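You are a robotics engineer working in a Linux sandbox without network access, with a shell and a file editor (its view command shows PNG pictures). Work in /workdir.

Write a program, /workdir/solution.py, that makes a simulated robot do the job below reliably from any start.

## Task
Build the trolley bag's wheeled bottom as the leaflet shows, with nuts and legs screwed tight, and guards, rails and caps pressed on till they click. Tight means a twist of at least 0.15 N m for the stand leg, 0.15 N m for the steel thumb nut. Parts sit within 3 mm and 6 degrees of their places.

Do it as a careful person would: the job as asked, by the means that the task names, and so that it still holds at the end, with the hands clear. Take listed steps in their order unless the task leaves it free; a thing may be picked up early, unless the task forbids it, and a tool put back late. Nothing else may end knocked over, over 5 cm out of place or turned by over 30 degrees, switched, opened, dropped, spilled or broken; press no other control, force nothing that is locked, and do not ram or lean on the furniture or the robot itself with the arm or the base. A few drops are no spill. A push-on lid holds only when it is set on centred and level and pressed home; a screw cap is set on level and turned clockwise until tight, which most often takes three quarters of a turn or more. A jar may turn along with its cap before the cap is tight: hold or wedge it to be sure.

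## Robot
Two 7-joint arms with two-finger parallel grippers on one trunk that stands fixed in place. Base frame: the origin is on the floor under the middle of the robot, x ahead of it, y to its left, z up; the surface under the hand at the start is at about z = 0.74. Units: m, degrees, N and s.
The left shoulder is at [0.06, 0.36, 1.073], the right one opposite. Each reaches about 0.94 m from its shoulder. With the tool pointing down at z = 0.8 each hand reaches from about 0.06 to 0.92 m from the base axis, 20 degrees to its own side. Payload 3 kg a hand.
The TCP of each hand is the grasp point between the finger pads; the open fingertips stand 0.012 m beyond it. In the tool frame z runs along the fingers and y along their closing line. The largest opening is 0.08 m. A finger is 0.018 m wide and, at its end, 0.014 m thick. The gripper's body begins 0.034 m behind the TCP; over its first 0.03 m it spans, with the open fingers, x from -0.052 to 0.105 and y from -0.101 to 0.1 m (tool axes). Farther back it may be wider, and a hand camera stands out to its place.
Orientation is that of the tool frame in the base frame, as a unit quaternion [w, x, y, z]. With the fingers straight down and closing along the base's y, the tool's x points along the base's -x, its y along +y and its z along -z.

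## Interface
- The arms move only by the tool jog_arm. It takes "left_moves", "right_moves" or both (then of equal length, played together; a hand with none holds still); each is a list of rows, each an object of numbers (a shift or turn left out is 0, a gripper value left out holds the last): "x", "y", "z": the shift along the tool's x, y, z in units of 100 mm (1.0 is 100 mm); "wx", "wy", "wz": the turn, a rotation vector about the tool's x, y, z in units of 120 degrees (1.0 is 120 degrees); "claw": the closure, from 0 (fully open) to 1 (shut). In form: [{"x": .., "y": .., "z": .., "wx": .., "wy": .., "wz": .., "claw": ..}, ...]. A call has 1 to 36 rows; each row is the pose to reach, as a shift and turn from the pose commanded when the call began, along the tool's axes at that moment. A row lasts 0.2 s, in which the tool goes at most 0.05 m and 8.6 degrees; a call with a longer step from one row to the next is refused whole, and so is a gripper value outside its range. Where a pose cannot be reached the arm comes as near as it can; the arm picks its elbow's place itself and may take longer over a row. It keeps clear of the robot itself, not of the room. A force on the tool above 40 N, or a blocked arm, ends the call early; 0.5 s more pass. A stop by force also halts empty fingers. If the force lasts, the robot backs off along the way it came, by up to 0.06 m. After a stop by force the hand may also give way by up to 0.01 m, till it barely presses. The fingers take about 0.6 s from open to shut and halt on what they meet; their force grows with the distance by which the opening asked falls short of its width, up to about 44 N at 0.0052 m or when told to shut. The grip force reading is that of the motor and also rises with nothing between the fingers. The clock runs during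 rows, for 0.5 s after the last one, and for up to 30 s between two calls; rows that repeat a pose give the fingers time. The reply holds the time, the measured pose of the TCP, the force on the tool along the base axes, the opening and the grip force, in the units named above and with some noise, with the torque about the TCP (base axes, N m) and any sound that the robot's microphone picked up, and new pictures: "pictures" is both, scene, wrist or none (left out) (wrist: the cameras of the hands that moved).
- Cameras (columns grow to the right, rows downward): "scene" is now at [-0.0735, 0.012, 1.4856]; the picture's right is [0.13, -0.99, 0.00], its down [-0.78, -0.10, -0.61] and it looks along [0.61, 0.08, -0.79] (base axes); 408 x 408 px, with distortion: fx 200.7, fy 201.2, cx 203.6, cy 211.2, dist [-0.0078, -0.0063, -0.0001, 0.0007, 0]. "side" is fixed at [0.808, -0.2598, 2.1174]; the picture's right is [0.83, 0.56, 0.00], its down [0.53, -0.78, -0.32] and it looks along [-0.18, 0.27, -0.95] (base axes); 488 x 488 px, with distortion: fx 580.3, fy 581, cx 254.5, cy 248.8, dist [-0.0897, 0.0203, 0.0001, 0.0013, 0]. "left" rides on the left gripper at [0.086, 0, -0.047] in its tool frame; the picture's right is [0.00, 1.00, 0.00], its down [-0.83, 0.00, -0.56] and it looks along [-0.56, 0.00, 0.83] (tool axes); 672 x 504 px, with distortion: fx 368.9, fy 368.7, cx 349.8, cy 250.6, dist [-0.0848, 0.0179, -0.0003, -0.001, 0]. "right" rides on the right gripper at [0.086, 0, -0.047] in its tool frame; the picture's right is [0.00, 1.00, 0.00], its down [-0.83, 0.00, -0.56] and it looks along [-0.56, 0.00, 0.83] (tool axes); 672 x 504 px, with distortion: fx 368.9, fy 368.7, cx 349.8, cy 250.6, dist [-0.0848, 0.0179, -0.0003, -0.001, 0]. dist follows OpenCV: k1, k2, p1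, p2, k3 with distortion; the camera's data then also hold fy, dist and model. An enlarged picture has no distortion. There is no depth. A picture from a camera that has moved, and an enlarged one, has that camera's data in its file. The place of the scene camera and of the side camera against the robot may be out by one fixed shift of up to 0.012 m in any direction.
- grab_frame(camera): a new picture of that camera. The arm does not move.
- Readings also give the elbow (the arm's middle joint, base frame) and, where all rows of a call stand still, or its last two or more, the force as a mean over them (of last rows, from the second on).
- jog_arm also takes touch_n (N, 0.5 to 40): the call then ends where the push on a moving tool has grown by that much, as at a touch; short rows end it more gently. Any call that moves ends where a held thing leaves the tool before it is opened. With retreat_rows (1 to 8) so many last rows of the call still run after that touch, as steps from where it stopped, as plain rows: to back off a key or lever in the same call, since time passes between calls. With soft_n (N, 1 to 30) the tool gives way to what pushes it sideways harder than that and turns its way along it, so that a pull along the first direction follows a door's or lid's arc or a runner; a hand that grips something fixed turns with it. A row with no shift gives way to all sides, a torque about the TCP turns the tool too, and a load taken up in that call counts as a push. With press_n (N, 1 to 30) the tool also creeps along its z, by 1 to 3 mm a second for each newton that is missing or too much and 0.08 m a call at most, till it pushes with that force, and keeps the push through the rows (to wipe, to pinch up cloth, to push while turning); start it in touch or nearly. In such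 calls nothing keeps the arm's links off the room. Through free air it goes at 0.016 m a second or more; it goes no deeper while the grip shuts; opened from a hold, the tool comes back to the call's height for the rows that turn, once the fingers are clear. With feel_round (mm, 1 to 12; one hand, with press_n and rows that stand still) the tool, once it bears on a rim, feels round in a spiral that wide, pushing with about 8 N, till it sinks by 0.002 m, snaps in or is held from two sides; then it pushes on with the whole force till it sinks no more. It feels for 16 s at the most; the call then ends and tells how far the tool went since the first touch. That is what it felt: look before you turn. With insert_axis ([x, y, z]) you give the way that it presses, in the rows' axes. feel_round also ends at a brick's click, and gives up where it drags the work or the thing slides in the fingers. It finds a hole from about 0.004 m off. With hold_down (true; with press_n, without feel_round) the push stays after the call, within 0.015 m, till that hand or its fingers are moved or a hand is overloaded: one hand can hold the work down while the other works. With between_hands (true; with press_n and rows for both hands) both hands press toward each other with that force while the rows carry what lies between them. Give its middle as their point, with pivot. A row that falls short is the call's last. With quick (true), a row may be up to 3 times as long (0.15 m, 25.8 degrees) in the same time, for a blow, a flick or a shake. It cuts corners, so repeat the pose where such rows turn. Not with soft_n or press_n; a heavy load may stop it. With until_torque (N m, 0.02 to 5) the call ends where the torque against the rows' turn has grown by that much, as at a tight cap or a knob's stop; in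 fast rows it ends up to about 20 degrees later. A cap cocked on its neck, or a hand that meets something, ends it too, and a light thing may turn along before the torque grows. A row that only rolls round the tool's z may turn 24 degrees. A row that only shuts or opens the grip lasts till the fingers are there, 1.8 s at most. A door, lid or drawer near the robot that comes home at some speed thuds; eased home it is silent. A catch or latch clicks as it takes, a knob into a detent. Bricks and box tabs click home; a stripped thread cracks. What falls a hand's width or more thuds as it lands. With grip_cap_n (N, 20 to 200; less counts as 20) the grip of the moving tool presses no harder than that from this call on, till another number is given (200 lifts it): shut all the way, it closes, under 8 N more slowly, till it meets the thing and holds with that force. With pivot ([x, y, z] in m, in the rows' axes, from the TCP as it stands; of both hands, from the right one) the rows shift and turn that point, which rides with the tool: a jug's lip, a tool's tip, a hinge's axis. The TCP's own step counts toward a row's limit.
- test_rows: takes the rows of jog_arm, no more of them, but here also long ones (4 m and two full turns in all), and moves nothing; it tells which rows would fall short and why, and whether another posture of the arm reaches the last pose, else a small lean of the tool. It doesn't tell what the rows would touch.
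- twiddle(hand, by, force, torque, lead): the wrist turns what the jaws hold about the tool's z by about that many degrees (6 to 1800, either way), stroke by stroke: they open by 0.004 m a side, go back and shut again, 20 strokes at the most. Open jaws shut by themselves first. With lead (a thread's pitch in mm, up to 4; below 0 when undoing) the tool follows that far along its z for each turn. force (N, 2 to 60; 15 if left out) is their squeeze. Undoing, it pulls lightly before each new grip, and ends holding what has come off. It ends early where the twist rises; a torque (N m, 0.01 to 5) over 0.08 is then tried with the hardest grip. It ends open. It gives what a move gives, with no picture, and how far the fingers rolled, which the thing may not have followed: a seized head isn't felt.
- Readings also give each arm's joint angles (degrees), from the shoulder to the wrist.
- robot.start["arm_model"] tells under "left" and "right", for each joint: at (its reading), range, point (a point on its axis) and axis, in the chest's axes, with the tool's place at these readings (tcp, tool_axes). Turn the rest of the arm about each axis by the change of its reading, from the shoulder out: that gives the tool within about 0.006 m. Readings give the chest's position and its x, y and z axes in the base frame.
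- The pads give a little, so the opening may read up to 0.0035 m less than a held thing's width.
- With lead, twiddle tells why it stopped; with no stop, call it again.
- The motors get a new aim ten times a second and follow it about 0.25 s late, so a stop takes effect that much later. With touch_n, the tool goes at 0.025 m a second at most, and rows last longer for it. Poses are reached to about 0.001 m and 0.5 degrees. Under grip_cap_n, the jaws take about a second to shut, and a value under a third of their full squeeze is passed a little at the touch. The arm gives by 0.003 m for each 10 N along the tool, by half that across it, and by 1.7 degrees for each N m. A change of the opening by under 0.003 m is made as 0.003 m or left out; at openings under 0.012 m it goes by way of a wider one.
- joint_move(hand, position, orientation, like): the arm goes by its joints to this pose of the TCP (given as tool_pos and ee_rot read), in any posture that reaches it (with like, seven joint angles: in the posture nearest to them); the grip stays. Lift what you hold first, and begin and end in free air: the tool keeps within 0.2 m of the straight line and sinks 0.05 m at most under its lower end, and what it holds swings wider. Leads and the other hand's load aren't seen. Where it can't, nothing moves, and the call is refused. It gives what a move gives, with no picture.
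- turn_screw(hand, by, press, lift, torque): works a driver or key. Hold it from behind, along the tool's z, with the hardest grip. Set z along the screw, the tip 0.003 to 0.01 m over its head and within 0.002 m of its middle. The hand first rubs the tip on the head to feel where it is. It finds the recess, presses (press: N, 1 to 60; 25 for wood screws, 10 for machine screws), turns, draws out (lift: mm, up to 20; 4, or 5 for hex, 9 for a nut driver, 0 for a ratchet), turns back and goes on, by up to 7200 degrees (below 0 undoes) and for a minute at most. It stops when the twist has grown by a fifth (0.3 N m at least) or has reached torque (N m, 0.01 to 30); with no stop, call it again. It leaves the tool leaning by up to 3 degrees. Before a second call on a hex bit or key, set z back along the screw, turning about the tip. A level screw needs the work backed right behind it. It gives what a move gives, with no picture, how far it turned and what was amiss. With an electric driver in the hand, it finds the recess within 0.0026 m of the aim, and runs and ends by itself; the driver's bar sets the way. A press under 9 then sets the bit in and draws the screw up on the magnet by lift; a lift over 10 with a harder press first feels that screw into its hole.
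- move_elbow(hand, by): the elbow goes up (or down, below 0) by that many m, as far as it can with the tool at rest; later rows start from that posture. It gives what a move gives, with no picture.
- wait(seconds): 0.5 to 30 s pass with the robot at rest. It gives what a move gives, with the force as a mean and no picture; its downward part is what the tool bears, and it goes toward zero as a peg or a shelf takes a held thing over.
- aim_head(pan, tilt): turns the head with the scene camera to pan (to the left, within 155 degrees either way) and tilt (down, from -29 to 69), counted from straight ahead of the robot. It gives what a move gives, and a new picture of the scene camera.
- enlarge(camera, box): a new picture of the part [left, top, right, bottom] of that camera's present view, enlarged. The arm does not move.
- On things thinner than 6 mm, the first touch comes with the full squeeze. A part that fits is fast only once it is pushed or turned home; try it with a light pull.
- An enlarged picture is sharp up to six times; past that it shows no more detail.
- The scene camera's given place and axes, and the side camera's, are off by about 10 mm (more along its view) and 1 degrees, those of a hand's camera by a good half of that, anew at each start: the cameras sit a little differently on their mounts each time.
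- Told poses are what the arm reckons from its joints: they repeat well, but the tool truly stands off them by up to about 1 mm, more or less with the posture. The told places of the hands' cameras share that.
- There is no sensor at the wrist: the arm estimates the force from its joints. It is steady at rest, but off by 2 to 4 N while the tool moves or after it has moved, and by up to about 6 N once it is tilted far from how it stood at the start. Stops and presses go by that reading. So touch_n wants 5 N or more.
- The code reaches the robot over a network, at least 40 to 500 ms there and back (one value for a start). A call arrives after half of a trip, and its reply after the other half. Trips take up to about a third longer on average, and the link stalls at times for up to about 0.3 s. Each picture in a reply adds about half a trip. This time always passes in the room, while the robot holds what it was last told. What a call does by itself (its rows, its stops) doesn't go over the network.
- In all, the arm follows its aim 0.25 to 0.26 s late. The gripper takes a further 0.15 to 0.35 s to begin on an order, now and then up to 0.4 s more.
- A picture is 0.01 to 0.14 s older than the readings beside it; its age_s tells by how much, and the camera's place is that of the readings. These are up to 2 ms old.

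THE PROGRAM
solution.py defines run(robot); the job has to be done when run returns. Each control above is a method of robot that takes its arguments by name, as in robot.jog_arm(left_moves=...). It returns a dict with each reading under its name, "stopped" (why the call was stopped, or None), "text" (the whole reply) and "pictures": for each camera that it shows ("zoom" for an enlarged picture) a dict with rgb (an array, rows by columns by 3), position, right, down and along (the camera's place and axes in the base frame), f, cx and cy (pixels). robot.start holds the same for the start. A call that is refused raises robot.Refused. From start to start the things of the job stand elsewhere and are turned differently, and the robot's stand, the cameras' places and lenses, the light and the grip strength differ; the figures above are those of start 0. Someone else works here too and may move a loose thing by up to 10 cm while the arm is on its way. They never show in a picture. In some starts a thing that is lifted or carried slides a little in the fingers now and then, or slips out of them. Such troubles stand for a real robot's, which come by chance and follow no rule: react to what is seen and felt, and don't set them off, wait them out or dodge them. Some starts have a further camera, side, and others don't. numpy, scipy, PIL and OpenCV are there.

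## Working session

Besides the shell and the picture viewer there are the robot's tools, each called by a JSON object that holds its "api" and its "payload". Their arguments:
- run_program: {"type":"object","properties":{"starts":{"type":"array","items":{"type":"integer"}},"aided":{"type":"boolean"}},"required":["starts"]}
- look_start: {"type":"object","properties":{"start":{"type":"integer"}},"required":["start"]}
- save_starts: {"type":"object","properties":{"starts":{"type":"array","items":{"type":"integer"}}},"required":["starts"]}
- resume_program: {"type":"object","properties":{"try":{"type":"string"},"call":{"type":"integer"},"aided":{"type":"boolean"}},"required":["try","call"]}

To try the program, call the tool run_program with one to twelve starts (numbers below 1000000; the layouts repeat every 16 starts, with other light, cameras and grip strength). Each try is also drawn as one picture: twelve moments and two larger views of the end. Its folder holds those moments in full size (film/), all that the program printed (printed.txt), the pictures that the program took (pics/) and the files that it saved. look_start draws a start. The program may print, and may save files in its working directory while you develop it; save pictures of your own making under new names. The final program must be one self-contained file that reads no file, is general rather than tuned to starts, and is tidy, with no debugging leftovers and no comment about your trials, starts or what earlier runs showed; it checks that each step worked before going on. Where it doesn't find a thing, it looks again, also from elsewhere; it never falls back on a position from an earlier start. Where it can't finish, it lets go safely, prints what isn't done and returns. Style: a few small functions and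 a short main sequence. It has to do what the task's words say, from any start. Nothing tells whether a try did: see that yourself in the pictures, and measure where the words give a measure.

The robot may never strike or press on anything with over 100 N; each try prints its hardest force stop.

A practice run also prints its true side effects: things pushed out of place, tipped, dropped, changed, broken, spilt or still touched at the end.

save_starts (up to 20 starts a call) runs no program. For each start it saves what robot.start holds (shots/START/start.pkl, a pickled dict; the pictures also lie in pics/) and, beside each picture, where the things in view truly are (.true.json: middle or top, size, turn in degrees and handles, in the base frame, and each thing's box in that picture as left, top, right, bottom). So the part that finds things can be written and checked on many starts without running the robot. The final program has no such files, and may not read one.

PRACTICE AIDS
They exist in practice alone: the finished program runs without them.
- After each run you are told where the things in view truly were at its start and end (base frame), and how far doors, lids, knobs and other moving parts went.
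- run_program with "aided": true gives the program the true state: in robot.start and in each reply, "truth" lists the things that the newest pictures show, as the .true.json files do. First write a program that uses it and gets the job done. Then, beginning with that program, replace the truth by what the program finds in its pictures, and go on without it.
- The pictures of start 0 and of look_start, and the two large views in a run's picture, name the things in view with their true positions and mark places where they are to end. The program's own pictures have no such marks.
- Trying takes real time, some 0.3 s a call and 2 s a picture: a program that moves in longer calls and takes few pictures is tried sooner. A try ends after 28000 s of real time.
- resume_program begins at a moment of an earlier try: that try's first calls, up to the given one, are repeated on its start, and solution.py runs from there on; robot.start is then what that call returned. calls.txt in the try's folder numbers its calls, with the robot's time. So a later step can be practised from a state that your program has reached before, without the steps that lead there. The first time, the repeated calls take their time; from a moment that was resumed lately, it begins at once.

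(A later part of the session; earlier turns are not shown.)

```bash
cd /workdir; mkdir -p v; cat > mont.py <<'E'
import pickle,cv2,numpy as np,sys
def load(s): return pickle.load(open(f'shots/{s}/start.pkl','rb'))
for cam,n,sc in (('side',2,1.0),('scene',2,1.0),('left',2,0.7),('right',2,0.7)):
    ims=[]
    for s in range(16):
        p=load(s)['pictures']
        if cam in p:
            im=cv2.resize(p[cam]['rgb'][...,::-1],None,fx=sc,fy=sc,interpolation=cv2.INTER_AREA).copy()
            cv2.putText(im,str(s),(5,25),0,0.9,(0,255,255),2); ims.append(im)
    print(cam,len(ims),[i.shape for i in ims])
    H=max(i.shape[0] for i in ims);W=max(i.shape[1] for i in ims)
    ims=[cv2.copyMakeBorder(i,0,H-i.shape[0],0,W-i.shape[1],0) for i in ims]
    while len(ims)%4: ims.append(ims[0]*0)
    cv2.imwrite(f'v/all_{cam}.png',np.vstack([np.hstack(ims[i:i+4]) for i in range(0,len(ims),4)]))
E
python3 mont.py
python3 - <<'E'
import json,pickle
for s in range(16):
    st=pickle.load(open(f'/workdir/shots/{s}/start.pkl','rb'))
    print('---',s,st['left_tool_pos'],st['left_ee_rot'],st['right_tool_pos'],st['right_ee_rot'],st['head pan, tilt'],st['chest position'])
    t=json.load(open(f'/workdir/shots/{s}/pics/000_scene.true.json'))
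    print('; '.join(f"{x['name'].split()[-1]} {x['centre']} y{x['yaw']:.0f} t{x['tilt']}" for x in sorted(t['things'],key=lambda x:x['name'])))
E
```

```text
side 16 [(488, 488, 3), (488, 488, 3), (488, 488, 3), (488, 488, 3), (488, 488, 3), (488, 488, 3), (488, 488, 3), (488, 488, 3), (488, 488, 3), (488, 488, 3), (488, 488, 3), (488, 488, 3), (488, 488, 3), (488, 488, 3), (488, 488, 3), (488, 488, 3)]
scene 16 [(408, 408, 3), (408, 408, 3), (408, 408, 3), (408, 408, 3), (408, 408, 3), (408, 408, 3), (408, 408, 3), (408, 408, 3), (408, 408, 3), (408, 408, 3), (408, 408, 3), (408, 408, 3), (408, 408, 3), (408, 408, 3), (408, 408, 3), (408, 408, 3)]
left 16 [(353, 470, 3), (353, 470, 3), (353, 470, 3), (353, 470, 3), (353, 470, 3), (353, 470, 3), (353, 470, 3), (353, 470, 3), (353, 470, 3), (353, 470, 3), (353, 470, 3), (353, 470, 3), (353, 470, 3), (353, 470, 3), (353, 470, 3), (353, 470, 3)]
right 16 [(353, 470, 3), (353, 470, 3), (353, 470, 3), (353, 470, 3), (353, 470, 3), (353, 470, 3), (353, 470, 3), (353, 470, 3), (353, 470, 3), (353, 470, 3), (353, 470, 3), (353, 470, 3), (353, 470, 3), (353, 470, 3), (353, 470, 3), (353, 470, 3)]
--- 0 [0.4522, 0.4386, 1.0379] [0.0, -0.001, 1.0, 0.0] [0.6233, -0.0229, 0.988] [0.0, 0.0, 1.0, 0.001] [7.6, 52.3] [-0.0001, -0.0001, 1.0729]
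plate [0.695, -0.135, 0.758] y-90 t0; collar [0.439, 0.572, 0.744] y-5 t0; collar [0.415, 0.386, 0.752] y-107 t0; guard [0.532, 0.508, 0.752] y-90 t0; guard [0.532, 0.42, 0.752] y-90 t0; leg [0.521, 0.306, 0.762] y-109 t92; leg [0.447, 0.332, 0.774] y90 t0; nut [0.712, -0.265, 0.754] y-11 t0; nut [0.426, -0.203, 0.754] y-157 t0; nut [0.508, -0.315, 0.746] y-44 t0; nut [0.424, -0.248, 0.754] y-40 t0; handle [0.519, -0.135, 0.762] y-90 t0; wheel [0.69, 0.332, 0.776] y11 t90; wheel [0.6, 0.332, 0.776] y11 t90; cradle [0.665, 0.508, 0.772] y-90 t0; cradle [0.665, 0.42, 0.772] y-90 t0
--- 1 [0.5355, 0.2741, 1.0467] [0.0, 0.0, 1.0, 0.0] [0.5545, -0.2836, 0.9863] [0.001, 0.001, 1.0, 0.0] [-6.4, 51.1] [-0.0, 0.0001, 1.0731]
plate [0.745, -0.335, 0.758] y-90 t0; collar [0.475, 0.349, 0.751] y-12 t24; collar [0.487, 0.252, 0.752] y84 t0; guard [0.55, 0.339, 0.752] y94 t0; guard [0.615, 0.242, 0.752] y-55 t0; leg [0.567, 0.117, 0.762] y-101 t92; leg [0.497, 0.132, 0.774] y90 t0; nut [0.634, -0.475, 0.754] y58 t0; nut [0.477, -0.515, 0.746] y-140 t0; nut [0.562, -0.45, 0.754] y-70 t0; nut [0.507, -0.428, 0.754] y-115 t0; handle [0.564, -0.307, 0.762] y81 t0; wheel [0.74, 0.132, 0.776] y4 t90; wheel [0.65, 0.132, 0.776] y4 t90; cradle [0.732, 0.34, 0.772] y-84 t0; cradle [0.725, 0.23, 0.772] y-179 t0
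--- 2 [0.4923, 0.328, 1.0041] [0.0, 0.0, 1.0, 0.0] [0.602, -0.2237, 1.0353] [-0.001, 0.0, 1.0, 0.0] [4.2, 55.3] [-0.0001, -0.0001, 1.073]
plate [0.645, -0.235, 0.758] y-90 t0; collar [0.421, 0.472, 0.744] y-130 t0; collar [0.398, 0.373, 0.752] y-150 t0; guard [0.482, 0.408, 0.752] y-90 t0; guard [0.491, 0.324, 0.752] y115 t0; leg [0.489, 0.218, 0.762] y-42 t92; leg [0.377, 0.268, 0.762] y-136 t92; nut [0.377, -0.411, 0.746] y2 t0; nut [0.381, -0.275, 0.754] y153 t0; nut [0.508, -0.333, 0.754] y143 t0; nut [0.535, -0.415, 0.746] y50 t0; handle [0.469, -0.235, 0.762] y-90 t0; wheel [0.64, 0.232, 0.776] y8 t90; wheel [0.55, 0.232, 0.776] y8 t90; cradle [0.615, 0.408, 0.772] y-90 t0; cradle [0.615, 0.32, 0.772] y-90 t0
--- 3 [0.4568, 0.3141, 1.0554] [0.0, -0.001, 1.0, 0.001] [0.6012, -0.1059, 1.0689] [0.0, -0.001, 1.0, 0.0] [2.4, 39.3] [0.0, 0.0001, 1.0729]
plate [0.745, -0.235, 0.758] y-90 t0; collar [0.479, 0.485, 0.744] y162 t0; collar [0.476, 0.349, 0.752] y-58 t0; guard [0.582, 0.408, 0.752] y-90 t0; guard [0.588, 0.329, 0.752] y92 t0; leg [0.677, 0.302, 0.762] y52 t92; leg [0.472, 0.289, 0.762] y87 t92; nut [0.476, -0.402, 0.746] y44 t0; nut [0.702, -0.346, 0.754] y-142 t0; nut [0.472, -0.305, 0.754] y-74 t0; nut [0.555, -0.367, 0.754] y-39 t0; handle [0.569, -0.235, 0.762] y-90 t0; wheel [0.74, 0.232, 0.776] y2 t90; wheel [0.65, 0.232, 0.776] y2 t90; cradle [0.688, 0.45, 0.772] y-6 t7; cradle [0.805, 0.339, 0.77] y-26 t7
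--- 4 [0.4825, 0.1851, 1.0228] [0.0, 0.0, 1.0, 0.0] [0.4906, -0.2207, 1.0728] [0.0, -0.001, 1.0, 0.0] [-0.2, 59.0] [0.0001, 0.0001, 1.0731]
plate [0.745, -0.335, 0.758] y-90 t0; collar [0.492, 0.356, 0.749] y-11 t17; collar [0.467, 0.271, 0.752] y-117 t0; guard [0.594, 0.309, 0.752] y28 t0; guard [0.582, 0.22, 0.752] y-90 t0; leg [0.553, 0.092, 0.761] y-77 t99; leg [0.464, 0.17, 0.761] y79 t92; nut [0.723, -0.495, 0.75] y128 t22; nut [0.463, -0.485, 0.752] y-108 t36; nut [0.604, -0.459, 0.754] y106 t0; nut [0.549, -0.509, 0.746] y137 t0; handle [0.567, -0.358, 0.762] y-113 t0; wheel [0.74, 0.132, 0.776] y8 t90; wheel [0.65, 0.132, 0.776] y8 t90; cradle [0.715, 0.308, 0.772] y-90 t0; cradle [0.715, 0.22, 0.772] y-90 t0
--- 5 [0.4173, 0.359, 1.0035] [0.0, 0.0, 1.0, 0.0] [0.4067, -0.0538, 1.0721] [0.0, -0.001, 1.0, 0.0] [8.6, 48.9] [0.0001, 0.0001, 1.0728]
plate [0.695, -0.135, 0.758] y-90 t0; collar [0.402, 0.514, 0.749] y-21 t17; collar [0.407, 0.399, 0.751] y54 t22; guard [0.532, 0.508, 0.752] y-90 t0; guard [0.532, 0.42, 0.752] y-90 t0; leg [0.609, 0.443, 0.762] y121 t92; leg [0.43, 0.33, 0.762] y172 t92; nut [0.549, -0.319, 0.746] y-107 t0; nut [0.588, -0.262, 0.754] y-160 t0; nut [0.448, -0.211, 0.754] y56 t0; nut [0.49, -0.32, 0.746] y96 t0; handle [0.519, -0.135, 0.762] y-90 t0; wheel [0.69, 0.332, 0.776] y3 t90; wheel [0.6, 0.332, 0.776] y3 t90; cradle [0.731, 0.535, 0.772] y-100 t0; cradle [0.721, 0.429, 0.772] y-93 t0
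--- 6 [0.5852, 0.3787, 1.0208] [-0.001, 0.0, 1.0, 0.0] [0.526, -0.0642, 0.9957] [0.001, 0.0, 1.0, 0.0] [11.4, 46.3] [-0.0002, 0.0001, 1.0729]
plate [0.845, -0.135, 0.758] y-90 t0; collar [0.567, 0.479, 0.752] y1 t0; collar [0.581, 0.583, 0.744] y-133 t0; guard [0.689, 0.531, 0.752] y22 t0; guard [0.682, 0.42, 0.752] y-90 t0; leg [0.757, 0.427, 0.762] y-72 t92; leg [0.616, 0.342, 0.762] y-55 t92; nut [0.85, -0.291, 0.752] y-178 t32; nut [0.661, -0.318, 0.746] y97 t0; nut [0.572, -0.268, 0.754] y28 t0; nut [0.629, -0.255, 0.754] y90 t0; handle [0.669, -0.135, 0.762] y-90 t0; wheel [0.84, 0.332, 0.776] y2 t90; wheel [0.75, 0.332, 0.776] y3 t90; cradle [0.815, 0.508, 0.772] y-90 t0; cradle [0.885, 0.436, 0.772] y-97 t0
--- 7 [0.4998, 0.4489, 1.0215] [-0.001, 0.001, 1.0, -0.001] [0.5324, -0.0887, 1.0277] [0.0, 0.0, 1.0, 0.0] [7.1, 40.6] [-0.0, 0.0001, 1.073]
plate [0.745, -0.135, 0.758] y-90 t0; collar [0.471, 0.452, 0.752] y170 t0; collar [0.46, 0.584, 0.744] y168 t0; guard [0.582, 0.508, 0.752] y-90 t0; guard [0.582, 0.42, 0.752] y-90 t0; leg [0.566, 0.356, 0.762] y0 t92; leg [0.502, 0.394, 0.762] y-9 t92; nut [0.482, -0.221, 0.754] y-110 t0; nut [0.76, -0.289, 0.752] y28 t36; nut [0.553, -0.315, 0.746] y62 t0; nut [0.608, -0.319, 0.746] y158 t0; handle [0.569, -0.135, 0.762] y-90 t0; wheel [0.74, 0.332, 0.776] y7 t90; wheel [0.65, 0.332, 0.776] y7 t90; cradle [0.715, 0.508, 0.772] y-90 t0; cradle [0.715, 0.42, 0.772] y-90 t0
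--- 8 [0.488, 0.2837, 1.0863] [0.0, 0.0, 1.0, 0.0] [0.4814, -0.0605, 1.0299] [0.001, 0.0, 1.0, 0.0] [5.0, 35.4] [0.0001, -0.0002, 1.073]
plate [0.745, -0.185, 0.758] y-90 t0; collar [0.509, 0.363, 0.752] y-105 t0; collar [0.52, 0.533, 0.744] y-147 t0; guard [0.582, 0.458, 0.752] y-90 t0; guard [0.582, 0.37, 0.752] y-90 t0; leg [0.553, 0.307, 0.762] y-59 t92; leg [0.485, 0.292, 0.762] y-70 t92; nut [0.719, -0.359, 0.746] y-140 t0; nut [0.475, -0.279, 0.754] y-117 t0; nut [0.651, -0.36, 0.746] y16 t0; nut [0.729, -0.296, 0.754] y94 t0; handle [0.569, -0.185, 0.762] y-90 t0; wheel [0.74, 0.282, 0.776] y7 t90; wheel [0.65, 0.282, 0.776] y7 t90; cradle [0.753, 0.502, 0.772] y136 t7; cradle [0.715, 0.37, 0.772] y-90 t0
--- 9 [0.4708, 0.2922, 1.0906] [0.0, 0.0, 1.0, 0.0] [0.5623, -0.1458, 1.082] [0.0, 0.0, 1.0, 0.0] [8.4, 50.0] [-0.0, -0.0, 1.073]
plate [0.595, -0.185, 0.758] y-90 t0; collar [0.31, 0.481, 0.752] y-145 t26; collar [0.305, 0.336, 0.75] y-41 t19; guard [0.432, 0.458, 0.752] y-90 t0; guard [0.432, 0.37, 0.752] y-90 t0; leg [0.423, 0.296, 0.762] y135 t92; leg [0.368, 0.276, 0.762] y-85 t92; nut [0.388, -0.366, 0.746] y117 t0; nut [0.556, -0.331, 0.754] y-85 t0; nut [0.49, -0.364, 0.746] y-99 t0; nut [0.618, -0.305, 0.754] y173 t0; handle [0.419, -0.185, 0.762] y-90 t0; wheel [0.59, 0.282, 0.776] y9 t90; wheel [0.5, 0.282, 0.776] y9 t90; cradle [0.626, 0.449, 0.772] y77 t0; cradle [0.565, 0.37, 0.772] y-90 t0
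--- 10 [0.6011, 0.2883, 1.0405] [0.0, 0.0, 1.0, 0.0] [0.5162, -0.1202, 0.9972] [0.002, 0.0, 1.0, 0.0] [4.4, 56.9] [-0.0001, -0.0001, 1.0732]
plate [0.645, -0.235, 0.758] y-90 t0; collar [0.393, 0.408, 0.752] y-90 t0; collar [0.393, 0.32, 0.752] y-90 t0; guard [0.482, 0.408, 0.752] y-90 t0; guard [0.482, 0.32, 0.752] y-90 t0; leg [0.465, 0.232, 0.774] y90 t0; leg [0.406, 0.267, 0.761] y52 t92; nut [0.518, -0.416, 0.746] y-174 t0; nut [0.42, -0.35, 0.754] y-87 t0; nut [0.382, -0.394, 0.75] y103 t23; nut [0.675, -0.391, 0.751] y-165 t29; handle [0.469, -0.235, 0.762] y-90 t0; wheel [0.64, 0.232, 0.776] y7 t90; wheel [0.55, 0.232, 0.776] y7 t90; cradle [0.677, 0.455, 0.771] y82 t16; cradle [0.615, 0.32, 0.772] y-90 t0
--- 11 [0.6086, 0.2217, 1.0933] [-0.001, 0.0, 1.0, -0.001] [0.5226, -0.2305, 1.0061] [0.0, 0.001, 1.0, 0.0] [-5.5, 48.5] [-0.0001, 0.0001, 1.0732]
plate [0.696, -0.334, 0.758] y-90 t0; collar [0.41, 0.373, 0.744] y-115 t0; collar [0.429, 0.232, 0.752] y138 t0; guard [0.532, 0.308, 0.752] y-90 t0; guard [0.53, 0.241, 0.752] y95 t0; leg [0.515, 0.132, 0.774] y90 t0; leg [0.451, 0.315, 0.762] y110 t92; nut [0.478, -0.518, 0.746] y-145 t0; nut [0.48, -0.403, 0.754] y87 t0; nut [0.551, -0.484, 0.754] y-72 t0; nut [0.707, -0.433, 0.754] y-128 t0; handle [0.52, -0.335, 0.762] y-90 t0; wheel [0.69, 0.132, 0.776] y3 t90; wheel [0.6, 0.132, 0.776] y3 t90; cradle [0.665, 0.308, 0.772] y-90 t0; cradle [0.665, 0.22, 0.772] y-90 t0
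--- 12 [0.5197, 0.2789, 1.0481] [0.0, 0.0, 1.0, 0.0] [0.5303, -0.1863, 1.0882] [0.0, 0.0, 1.0, 0.0] [-0.1, 37.1] [0.0001, 0.0003, 1.0732]
plate [0.745, -0.235, 0.758] y-90 t0; collar [0.46, 0.448, 0.75] y-88 t19; collar [0.493, 0.32, 0.752] y-90 t0; guard [0.582, 0.408, 0.752] y-90 t0; guard [0.582, 0.32, 0.752] y-90 t0; leg [0.579, 0.25, 0.762] y-58 t92; leg [0.475, 0.27, 0.762] y141 t92; nut [0.47, -0.412, 0.746] y12 t0; nut [0.639, -0.423, 0.746] y-3 t0; nut [0.574, -0.417, 0.746] y-9 t0; nut [0.738, -0.419, 0.746] y63 t0; handle [0.569, -0.235, 0.762] y-90 t0; wheel [0.74, 0.232, 0.776] y4 t90; wheel [0.65, 0.232, 0.776] y4 t90; cradle [0.743, 0.442, 0.772] y-36 t0; cradle [0.715, 0.32, 0.772] y-90 t0
--- 13 [0.495, 0.2985, 1.094] [-0.001, 0.0, 1.0, -0.002] [0.5348, -0.1725, 1.0903] [0.0, 0.0, 1.0, 0.0] [4.7, 55.7] [0.0002, 0.0001, 1.073]
plate [0.745, -0.285, 0.758] y-90 t0; collar [0.508, 0.318, 0.752] y-5 t0; collar [0.478, 0.21, 0.752] y119 t0; guard [0.582, 0.358, 0.752] y-90 t0; guard [0.582, 0.27, 0.752] y-90 t0; leg [0.589, 0.198, 0.762] y-73 t92; leg [0.534, 0.204, 0.762] y112 t92; nut [0.685, -0.4, 0.754] y-113 t0; nut [0.757, -0.408, 0.754] y169 t0; nut [0.469, -0.367, 0.754] y168 t0; nut [0.689, -0.449, 0.746] y-145 t0; handle [0.569, -0.285, 0.762] y-90 t0; wheel [0.74, 0.182, 0.776] y9 t90; wheel [0.65, 0.182, 0.776] y8 t90; cradle [0.715, 0.358, 0.772] y-90 t0; cradle [0.715, 0.27, 0.772] y-90 t0
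--- 14 [0.6146, 0.2828, 0.9949] [0.0, 0.0, 1.0, 0.0] [0.5729, -0.2404, 1.0321] [0.0, 0.0, 1.0, 0.0] [-4.9, 49.1] [-0.0, 0.0, 1.073]
plate [0.645, -0.335, 0.758] y-90 t0; collar [0.358, 0.284, 0.751] y117 t23; collar [0.393, 0.22, 0.752] y-90 t0; guard [0.449, 0.335, 0.752] y-136 t0; guard [0.482, 0.22, 0.752] y-90 t0; leg [0.381, 0.106, 0.762] y170 t92; leg [0.372, 0.373, 0.754] y7 t92; nut [0.615, -0.505, 0.746] y-92 t0; nut [0.663, -0.468, 0.754] y147 t0; nut [0.497, -0.49, 0.752] y-113 t34; nut [0.379, -0.459, 0.754] y157 t0; handle [0.427, -0.369, 0.762] y-133 t0; wheel [0.64, 0.132, 0.776] y6 t90; wheel [0.55, 0.132, 0.776] y6 t90; cradle [0.702, 0.334, 0.771] y-47 t6; cradle [0.615, 0.22, 0.772] y-90 t0
--- 15 [0.4619, 0.3138, 1.052] [0.0, -0.001, 1.0, 0.0] [0.5054, -0.1289, 1.006] [0.001, 0.0, 1.0, 0.0] [2.4, 51.8] [-0.0001, 0.0002, 1.073]
plate [0.745, -0.235, 0.758] y-90 t0; collar [0.477, 0.426, 0.752] y-106 t0; collar [0.455, 0.361, 0.75] y-146 t19; guard [0.563, 0.4, 0.752] y108 t0; guard [0.582, 0.32, 0.752] y-90 t0; leg [0.565, 0.232, 0.774] y90 t0; leg [0.497, 0.232, 0.774] y90 t0; nut [0.739, -0.392, 0.751] y-64 t26; nut [0.526, -0.41, 0.746] y12 t0; nut [0.478, -0.419, 0.746] y-97 t0; nut [0.526, -0.311, 0.754] y89 t0; handle [0.569, -0.235, 0.762] y-90 t0; wheel [0.74, 0.232, 0.776] y7 t90; wheel [0.65, 0.232, 0.776] y7 t90; cradle [0.777, 0.425, 0.772] y130 t0; cradle [0.715, 0.32, 0.772] y-90 t0
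```

View /workdir/v/all_side.png

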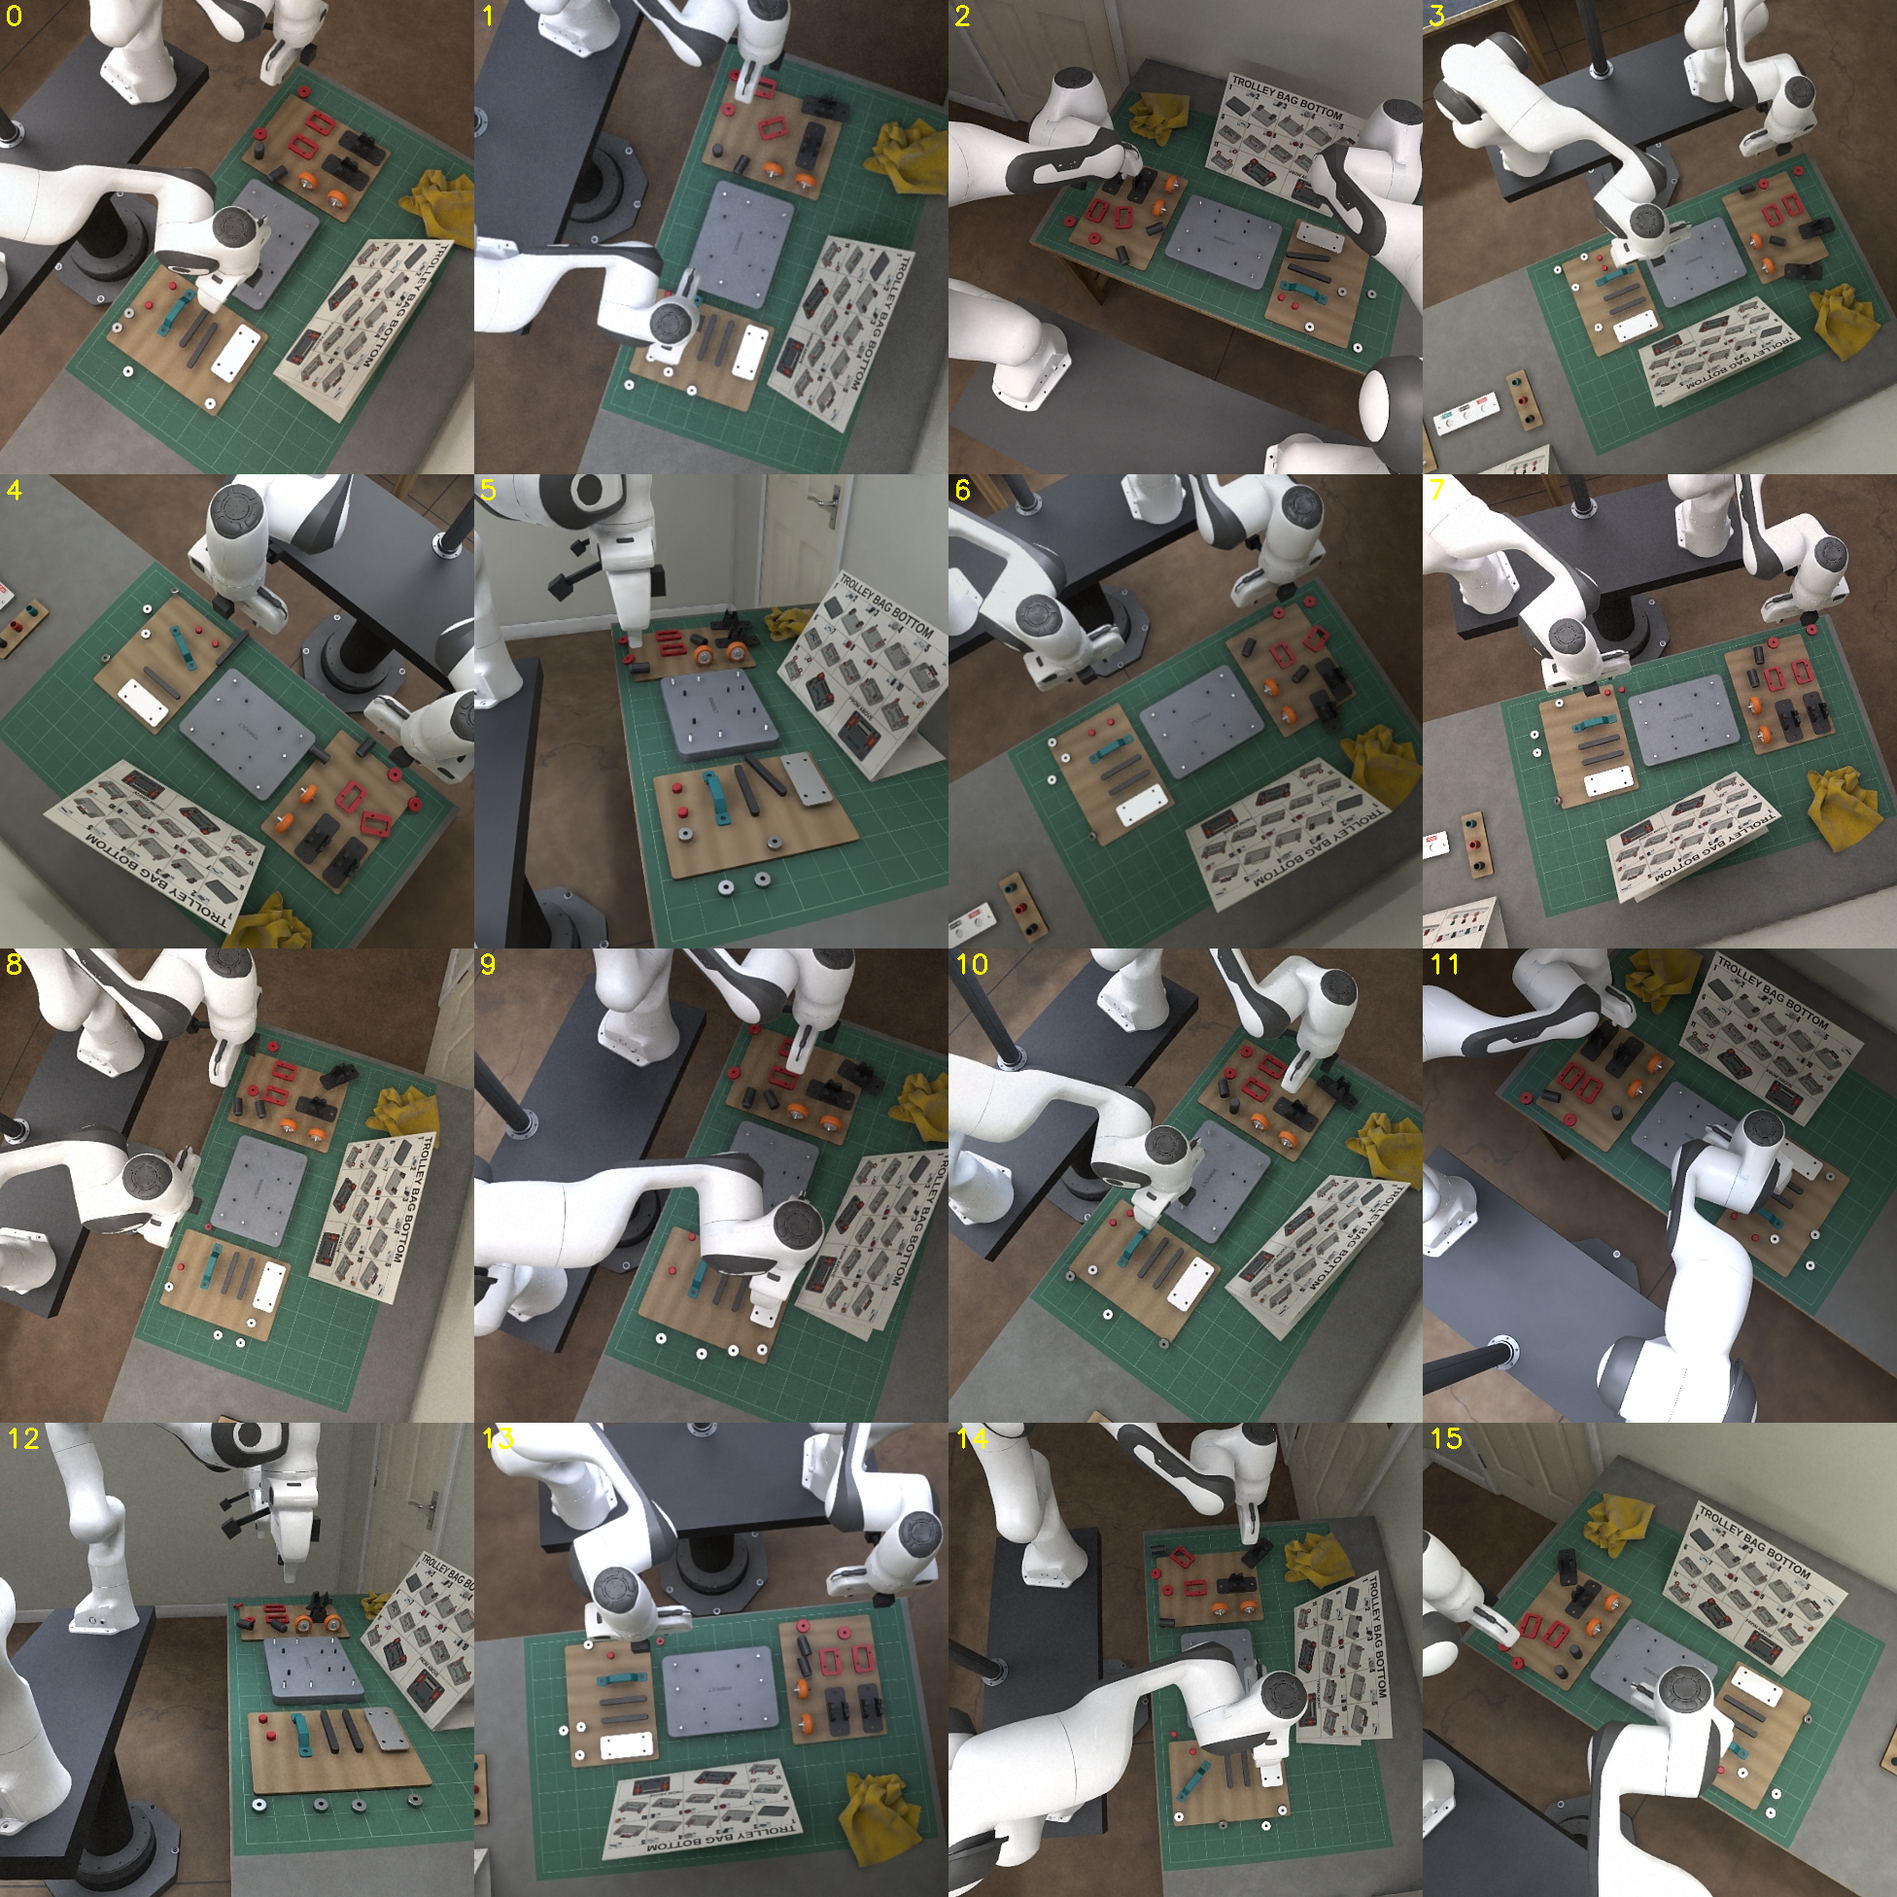

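```bash
cd /workdir; cat > lib0.py <<'E'
import numpy as np, cv2, pickle
from scipy.spatial.transform import Rotation as Rot
DOWN=np.diag([-1.,1,-1])
def rz(a): return Rot.from_euler('z',a,degrees=True).as_matrix()
def ry(a): return Rot.from_euler('y',a,degrees=True).as_matrix()
def rx(a): return Rot.from_euler('x',a,degrees=True).as_matrix()
class Arm:
    def __init__(s,robot,side,st):
        s.r=robot; s.side=side; s.st=st
    def pose(s):
        r=s.st['last']; q=r[s.side+'_ee_rot']
        return np.array(r[s.side+'_tool_pos']), Rot.from_quat([*q[1:],q[0]]).as_matrix()
    def go(s,p,R=None,claw=None,step=0.045,hold=0,**kw):
        for _ in range(5):
            p0,R0=s.pose()
            R1=R0 if R is None else R
            d=R0.T@(np.array(p)-p0); w=Rot.from_matrix(R0.T@R1).as_rotvec(degrees=True)
            n=int(max(1,np.ceil(np.linalg.norm(d)/step),np.ceil(np.linalg.norm(w)/8)))
            rows=[]
            for i in list(range(1,n+1))+[n]*hold:
                t=i/n
                row=dict(zip(('x','y','z','wx','wy','wz'),map(float,[*(d*t*10),*(w*t/120)])))
                if claw is not None: row['claw']=claw
                rows.append(row)
            r=s.r.jog_arm(**{s.side+'_moves':rows[:36]},**kw)
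            s.st['last']=r
            if len(rows)<=36 or r['stopped']: break
        if r['stopped']: print('STOP',r['stopped'])
        return r
def save(name,pic):
    cv2.imwrite(name+'.png',pic['rgb'][...,::-1])
    pickle.dump(pic,open(name+'.pkl','wb'))
E
cat lib0.py > solution.py; cat >> solution.py <<'E'
def run(robot):
    st={'last':robot.start}
    L=Arm(robot,'left',st); R=Arm(robot,'right',st)
    r=R.go([0.66,0.1,1.0],ry(-20)@DOWN,pictures='wrist')
    print(r['text']); print(r.keys())
    for b in ([0,0,672,504],[100,100,350,300],[300,100,550,300],[100,250,350,450],[300,250,550,450]):
        r=robot.enlarge(camera='right',box=b)
        print(r['text'],{k:(v if k!='rgb' else v.shape) for k,v in r['pictures']['zoom'].items()})
    r=R.go([0.5,-0.3,1.05],DOWN,pictures='both')
    for b in ([170,95,230,155],):
        r=robot.enlarge(camera='scene',box=b)
E
```

```text
(no output)
```

{"api": "run_program", "payload": {"starts": [0], "aided": true}}

```text
start 0: the program ran to its end; ended at 5 s after 8 calls; force stops 0; side effects: none; picture: runs/002_start0/film.png
truly, at the start (base frame, m): wheel cradle middle [0.665, 0.508, 0.772], turned -90.0 degrees; trolley wheel middle [0.69, 0.332, 0.776], turned 11.0 degrees; red leg collar middle [0.439, 0.572, 0.744], turned -5.0 degrees; wheel cradle middle [0.665, 0.42, 0.772], turned -90.0 degrees; trolley wheel middle [0.6, 0.332, 0.776], turned 11.0 degrees; red leg collar middle [0.415, 0.386, 0.752], turned -107.0 degrees; kick plate middle [0.695, -0.135, 0.758], turned -90.0 degrees; teal grab handle middle [0.519, -0.135, 0.762], turned -90.0 degrees; steel thumb nut middle [0.712, -0.265, 0.754], turned -11.0 degrees; steel thumb nut middle [0.426, -0.203, 0.754],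 turned -157.0 degrees; steel thumb nut middle [0.508, -0.315, 0.746], turned -44.0 degrees; steel thumb nut middle [0.424, -0.248, 0.754], turned -40.0 degrees; red wheel guard middle [0.532, 0.508, 0.752], turned -90.0 degrees; red wheel guard middle [0.532, 0.42, 0.752], turned -90.0 degrees; stand leg middle [0.521, 0.306, 0.762], turned -109.0 degrees; stand leg middle [0.447, 0.332, 0.774], turned 90.0 degrees
truly, at the end (base frame, m): wheel cradle middle [0.665, 0.508, 0.772], turned -90.0 degrees; trolley wheel middle [0.69, 0.332, 0.776], turned 11.0 degrees; red leg collar middle [0.439, 0.572, 0.744], turned -5.0 degrees; wheel cradle middle [0.665, 0.42, 0.772], turned -90.0 degrees; trolley wheel middle [0.6, 0.332, 0.776], turned 11.0 degrees; red leg collar middle [0.415, 0.386, 0.752], turned -107.0 degrees; kick plate middle [0.695, -0.135, 0.758], turned -90.0 degrees; teal grab handle middle [0.519, -0.135, 0.762], turned -90.0 degrees; steel thumb nut middle [0.712, -0.265, 0.754], turned -11.0 degrees; steel thumb nut middle [0.426, -0.203, 0.754], turned -157.0 degrees; steel thumb nut middle [0.508, -0.315, 0.746], turned -44.0 degrees; steel thumb nut middle [0.424, -0.248, 0.754], turned -40.0 degrees; red wheel guard middle [0.532, 0.508, 0.752], turned -90.0 degrees; red wheel guard middle [0.532, 0.42, 0.752], turned -90.0 degrees; stand leg middle [0.521, 0.306, 0.762], turned -109.0 degrees; stand leg middle [0.447, 0.332, 0.774], turned 90.0 degrees
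ight_tool_pos: [0.6598, 0.1005, 1.0001]
right_ee_rot: [0.172, 0.0, 0.985, 0.0]
right_contact_force: [-0.2, 0.9, 0.4]
right_wrist_torque: [-0.04, -0.27, -0.03]
right_grip_width: 0.0799
right_grip_force: 0.1
right_joint angles: [38.8, 33.3, 0.9, 86.1, -17.9, 46.5, 50.2]
right_elbow: [0.2479, -0.2069, 1.2922]
right joints allow a turn about the tool's z of: [100.0, -270.0]
chest position: [-0.0001, 0.0, 1.0729]
chest axes: [[1.0, 0.0002, 0.0], [-0.0002, 1.0, -0.0001], [0.0, 0.0001, 1.0]]
head pan, tilt: [7.6, 52.3]
dict_keys(['stopped', 'text', 'time_s', 'left_tool_pos', 'left_ee_rot', 'left_contact_force', 'left_wrist_torque', 'left_grip_width', 'left_grip_force', 'left_joint angles', 'left_elbow', 'right_tool_pos', 'right_ee_rot', 'right_contact_force', 'right_wrist_torque', 'right_grip_width', 'right_grip_force', 'right_joint angles', 'right_elbow', "right joints allow a turn about the tool's z of", 'chest position', 'chest axes', 'head pan, tilt', 'truth', 'pictures'])
0.91 times; it has an f, cx and cy of its own {'position': array([0.5619, 0.1012, 1.0146]), 'right': array([-3.e-04,  1.e+00,  2.e-03]), 'down': array([ 0.5868, -0.0014,  0.8098]), 'along': array([ 0.8098,  0.0014, -0.5867]), 'f': 336.0, 'cx': 349.2, 'cy': 250.9, 'age_s': 0.044, 'rgb': (506, 672, 3)}
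2.41 times; it has an f, cx and cy of its own {'position': array([0.5619, 0.1012, 1.0144]), 'right': array([-4.e-04,  1.e+00,  2.e-03]), 'down': array([ 0.5867, -0.0014,  0.8098]), 'along': array([ 0.8098,  0.0015, -0.5866]), 'f': 889.7, 'cx': 651.8, 'cy': 381.6, 'age_s': 0.034, 'rgb': (506, 672, 3)}
2.44 times; it has an f, cx and cy of its own {'position': array([0.5619, 0.1012, 1.0144]), 'right': array([-5.0e-04,  1.0e+00,  2.2e-03]), 'down': array([ 0.5866, -0.0015,  0.8099]), 'along': array([ 0.8099,  0.0017, -0.5865]), 'f': 898.8, 'cx': 143.5, 'cy': 381.7, 'age_s': 0.034, 'rgb': (506, 672, 3)}
2.38 times; it has an f, cx and cy of its own {'position': array([0.5619, 0.1011, 1.0144]), 'right': array([-5.0e-04,  1.0e+00,  2.4e-03]), 'down': array([ 0.5865, -0.0016,  0.8099]), 'along': array([ 0.8099,  0.0018, -0.5864]), 'f': 877.8, 'cx': 650.6, 'cy': 1.4, 'age_s': 0.034, 'rgb': (506, 672, 3)}
2.40 times; it has an f, cx and cy of its own {'position': array([0.5619, 0.1011, 1.0144]), 'right': array([-5.0e-04,  1.0e+00,  2.4e-03]), 'down': array([ 0.5866, -0.0016,  0.8099]), 'along': array([ 0.8099,  0.0018, -0.5865]), 'f': 885.8, 'cx': 144.1, 'cy': 1.4, 'age_s': 0.033, 'rgb': (506, 672, 3)}
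```

```bash
cd /workdir; ls -R runs/002_start0; cat runs/002_start0/calls.txt; python3 -c "
import cv2,glob,numpy as np
f=sorted(glob.glob('runs/002_start0/pics/*zoom*.png'));print(f)
im=[cv2.imread(x)[::-1,::-1] for x in f[:5]]
cv2.imwrite('v/a.png',np.vstack([np.hstack([im[4],im[3]]),np.hstack([im[2],im[1]])]))
cv2.imwrite('v/b.png',im[0])
"
```

```text
runs/002_start0:
calls.txt
film
film.png
pics
printed.txt
solution.py

runs/002_start0/film:
00_0s.png
01_0s.png
02_0s.png
03_4s.png
04_4s.png
05_4s.png
06_4s.png
07_4s.png
08_4s.png
09_5s.png
10_5s.png
11_5s.png

runs/002_start0/pics:
000_left.json
000_left.png
000_right.json
000_right.png
000_scene.json
000_scene.png
000_side.json
000_side.png
001_right.json
001_right.png
002_zoom.json
002_zoom.png
003_zoom.json
003_zoom.png
004_zoom.json
004_zoom.png
005_zoom.json
005_zoom.png
006_zoom.json
006_zoom.png
007_right.json
007_right.png
007_scene.json
007_scene.png
008_zoom.json
008_zoom.png
1 1.4 s jog_arm
2 1.4 s enlarge
3 1.5 s enlarge
4 1.6 s enlarge
5 1.7 s enlarge
6 1.8 s enlarge
7 4.5 s jog_arm
8 4.6 s enlarge
['runs/002_start0/pics/002_zoom.png', 'runs/002_start0/pics/003_zoom.png', 'runs/002_start0/pics/004_zoom.png', 'runs/002_start0/pics/005_zoom.png', 'runs/002_start0/pics/006_zoom.png', 'runs/002_start0/pics/008_zoom.png']
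```

View /workdir/v/a.png

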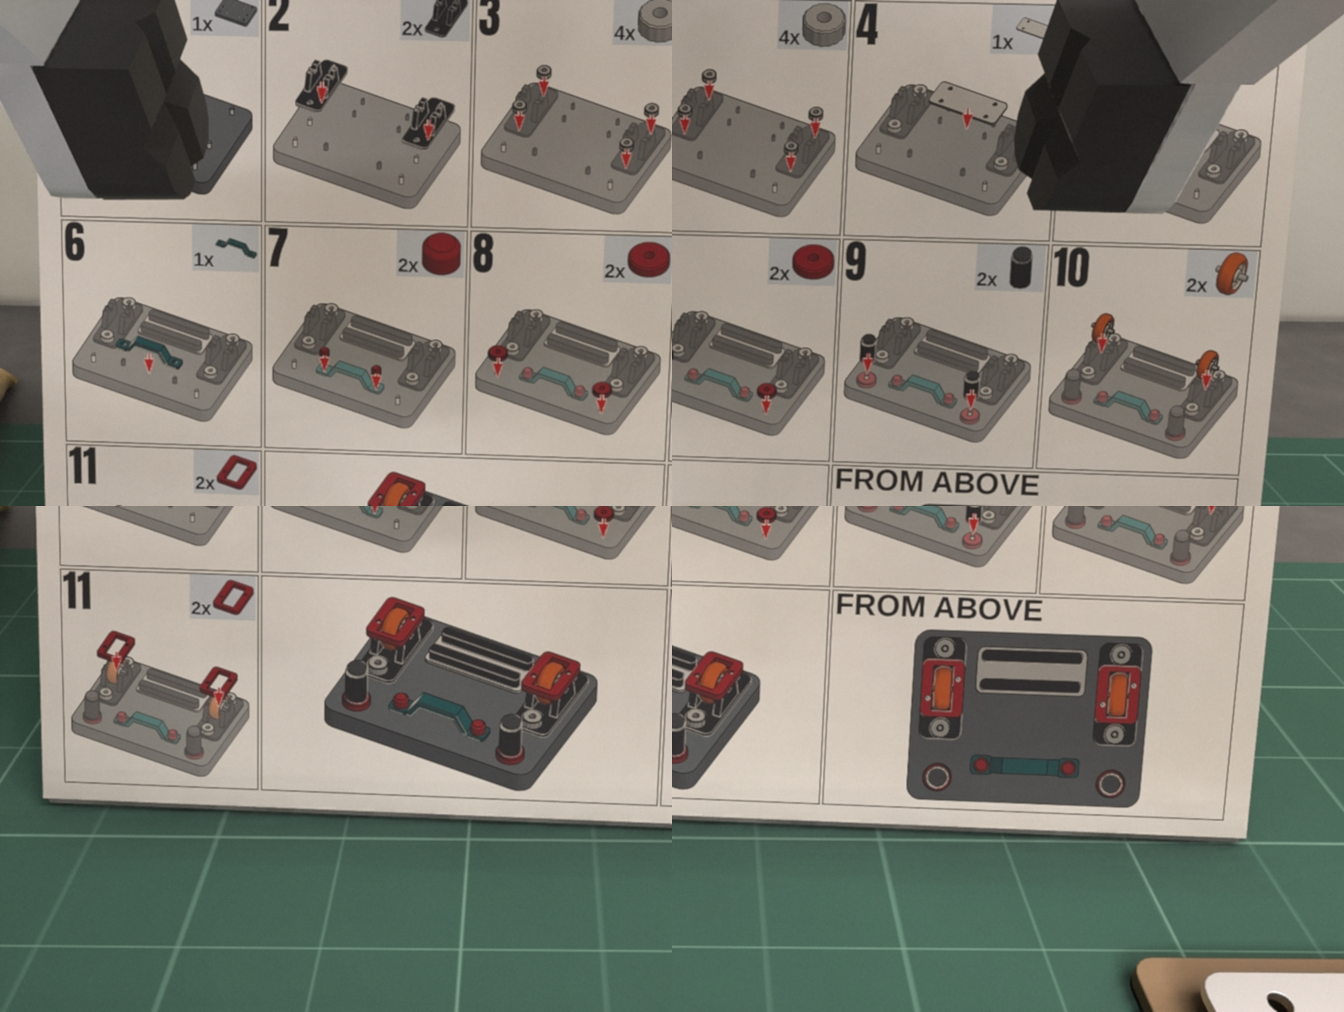

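View /workdir/v/b.png

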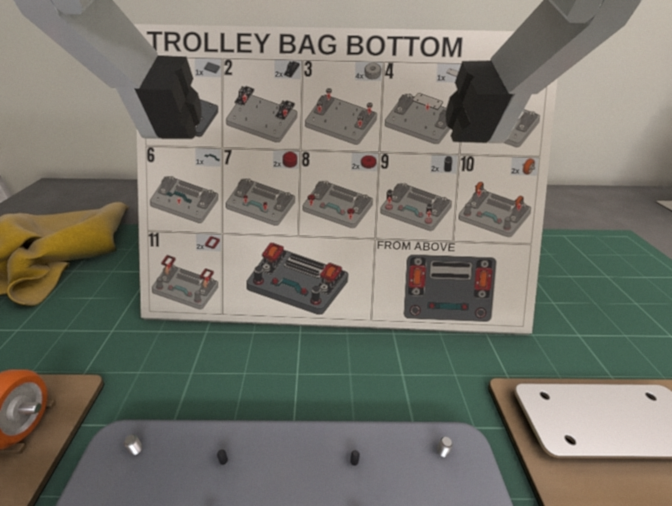

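```bash
cd /workdir; cat >> lib0.py <<'E'
CAMP=np.array([0.086,0,-0.047]); CAMA=np.array([-0.5625,0,0.8268])
def view_pose(T,d,yaw=0,pitch=0):
    R=rz(yaw)@ry(pitch)@DOWN
    return np.array(T)-R@CAMA*d-R@CAMP,R
def zoom_box(pic,T,half):
    v=np.array(T)-pic['position']; z=v@pic['along']
    u=pic['cx']+pic['f']*(v@pic['right'])/z; w=pic['cy']+pic['f']*(v@pic['down'])/z
    h=half*pic['f']/z
    return [max(0,int(u-h*4/3)),max(0,int(w-h)),min(672,int(u+h*4/3)),min(504,int(w+h))]
E
cat lib0.py > solution.py; cat >> solution.py <<'E'
def run(robot):
    st={'last':robot.start}
    L=Arm(robot,'left',st); R=Arm(robot,'right',st)
    def look(A,name,T,d,yaw,pitch,zooms=()):
        p,Q=view_pose(T,d,yaw,pitch)
        r=A.go(p,Q,hold=2,pictures='wrist')
        pic=r['pictures'][A.side]; pic['tool']=A.pose(); save(name,pic)
        print(name,np.round(p,3),np.round(A.pose()[0]-p,4),r[A.side+'_joint angles'])
        for i,(t,h) in enumerate(zooms):
            z=robot.enlarge(camera=A.side,box=zoom_box(pic,t,h))['pictures']['zoom']; z['tool']=A.pose(); save(f'{name}_z{i}',z)
    B=[0.59,0.1,0.765]
    L.go([0.45,0.5,1.05])
    look(R,'Rb0',B,0.30,0,34)
    look(R,'Rb1',B,0.30,0,0,[([0.68,0.0,0.77],0.035),([0.5,0.0,0.77],0.035)])
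    look(R,'Rb2',B,0.30,90,0)
    look(R,'Rb3',B,0.30,90,25)
    look(R,'Rb4',B,0.30,-60,0)
    look(R,'Rb5',B,0.30,-60,20)
    look(R,'Rp0',[0.6,-0.15,0.75],0.28,0,34,[([0.695,-0.135,0.758],0.06),([0.6,-0.135,0.758],0.06),([0.519,-0.135,0.758],0.06)])
    look(R,'Rp1',[0.45,-0.15,0.75],0.2,0,34,[([0.44,-0.1,0.758],0.04),([0.426,-0.22,0.758],0.035)])
    look(R,'Rp2',[0.5,-0.15,0.75],0.24,0,-20,[([0.44,-0.1,0.758],0.04),([0.426,-0.22,0.758],0.035),([0.519,-0.135,0.758],0.06),([0.6,-0.135,0.758],0.06),([0.695,-0.135,0.758],0.06)])
    look(R,'Rp3',[0.6,-0.15,0.75],0.26,90,-20,[([0.519,-0.135,0.758],0.04),([0.6,-0.135,0.758],0.04),([0.695,-0.135,0.758],0.04)])
    R.go([0.45,-0.4,1.05],DOWN)
    look(L,'Lb0',B,0.30,0,34)
    look(L,'Lb1',B,0.30,0,0)
    look(L,'Lb2',B,0.30,-90,0)
    look(L,'Lb3',B,0.30,-90,25)
    look(L,'Lb4',B,0.30,60,0)
    look(L,'Lb5',B,0.30,60,20)
    C=[0.665,0.42,0.772]; W=[0.6,0.332,0.776]; G=[0.532,0.42,0.752]
    look(L,'Lp0',[0.64,0.42,0.76],0.25,0,34,[(C,0.07),(W,0.035),(G,0.045)])
    look(L,'Lp1',[0.48,0.37,0.76],0.22,0,34,[([0.415,0.386,0.752],0.025),([0.521,0.306,0.762],0.035),([0.447,0.332,0.79],0.025)])
    look(L,'Lp2',[0.62,0.42,0.76],0.26,0,-20,[(C,0.045),(W,0.035),(G,0.035)])
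    look(L,'Lp3',[0.62,0.42,0.76],0.28,90,-15,[(C,0.055),(W,0.035),([0.521,0.306,0.762],0.035)])
    look(L,'Lp4',[0.62,0.44,0.76],0.28,-90,-20,[([0.665,0.508,0.772],0.055),(W,0.035),([0.521,0.306,0.762],0.035)])
    look(L,'Lp5',[0.64,0.46,0.76],0.26,-45,0,[([0.665,0.508,0.772],0.055)])
E
```

```text
(no output)
```

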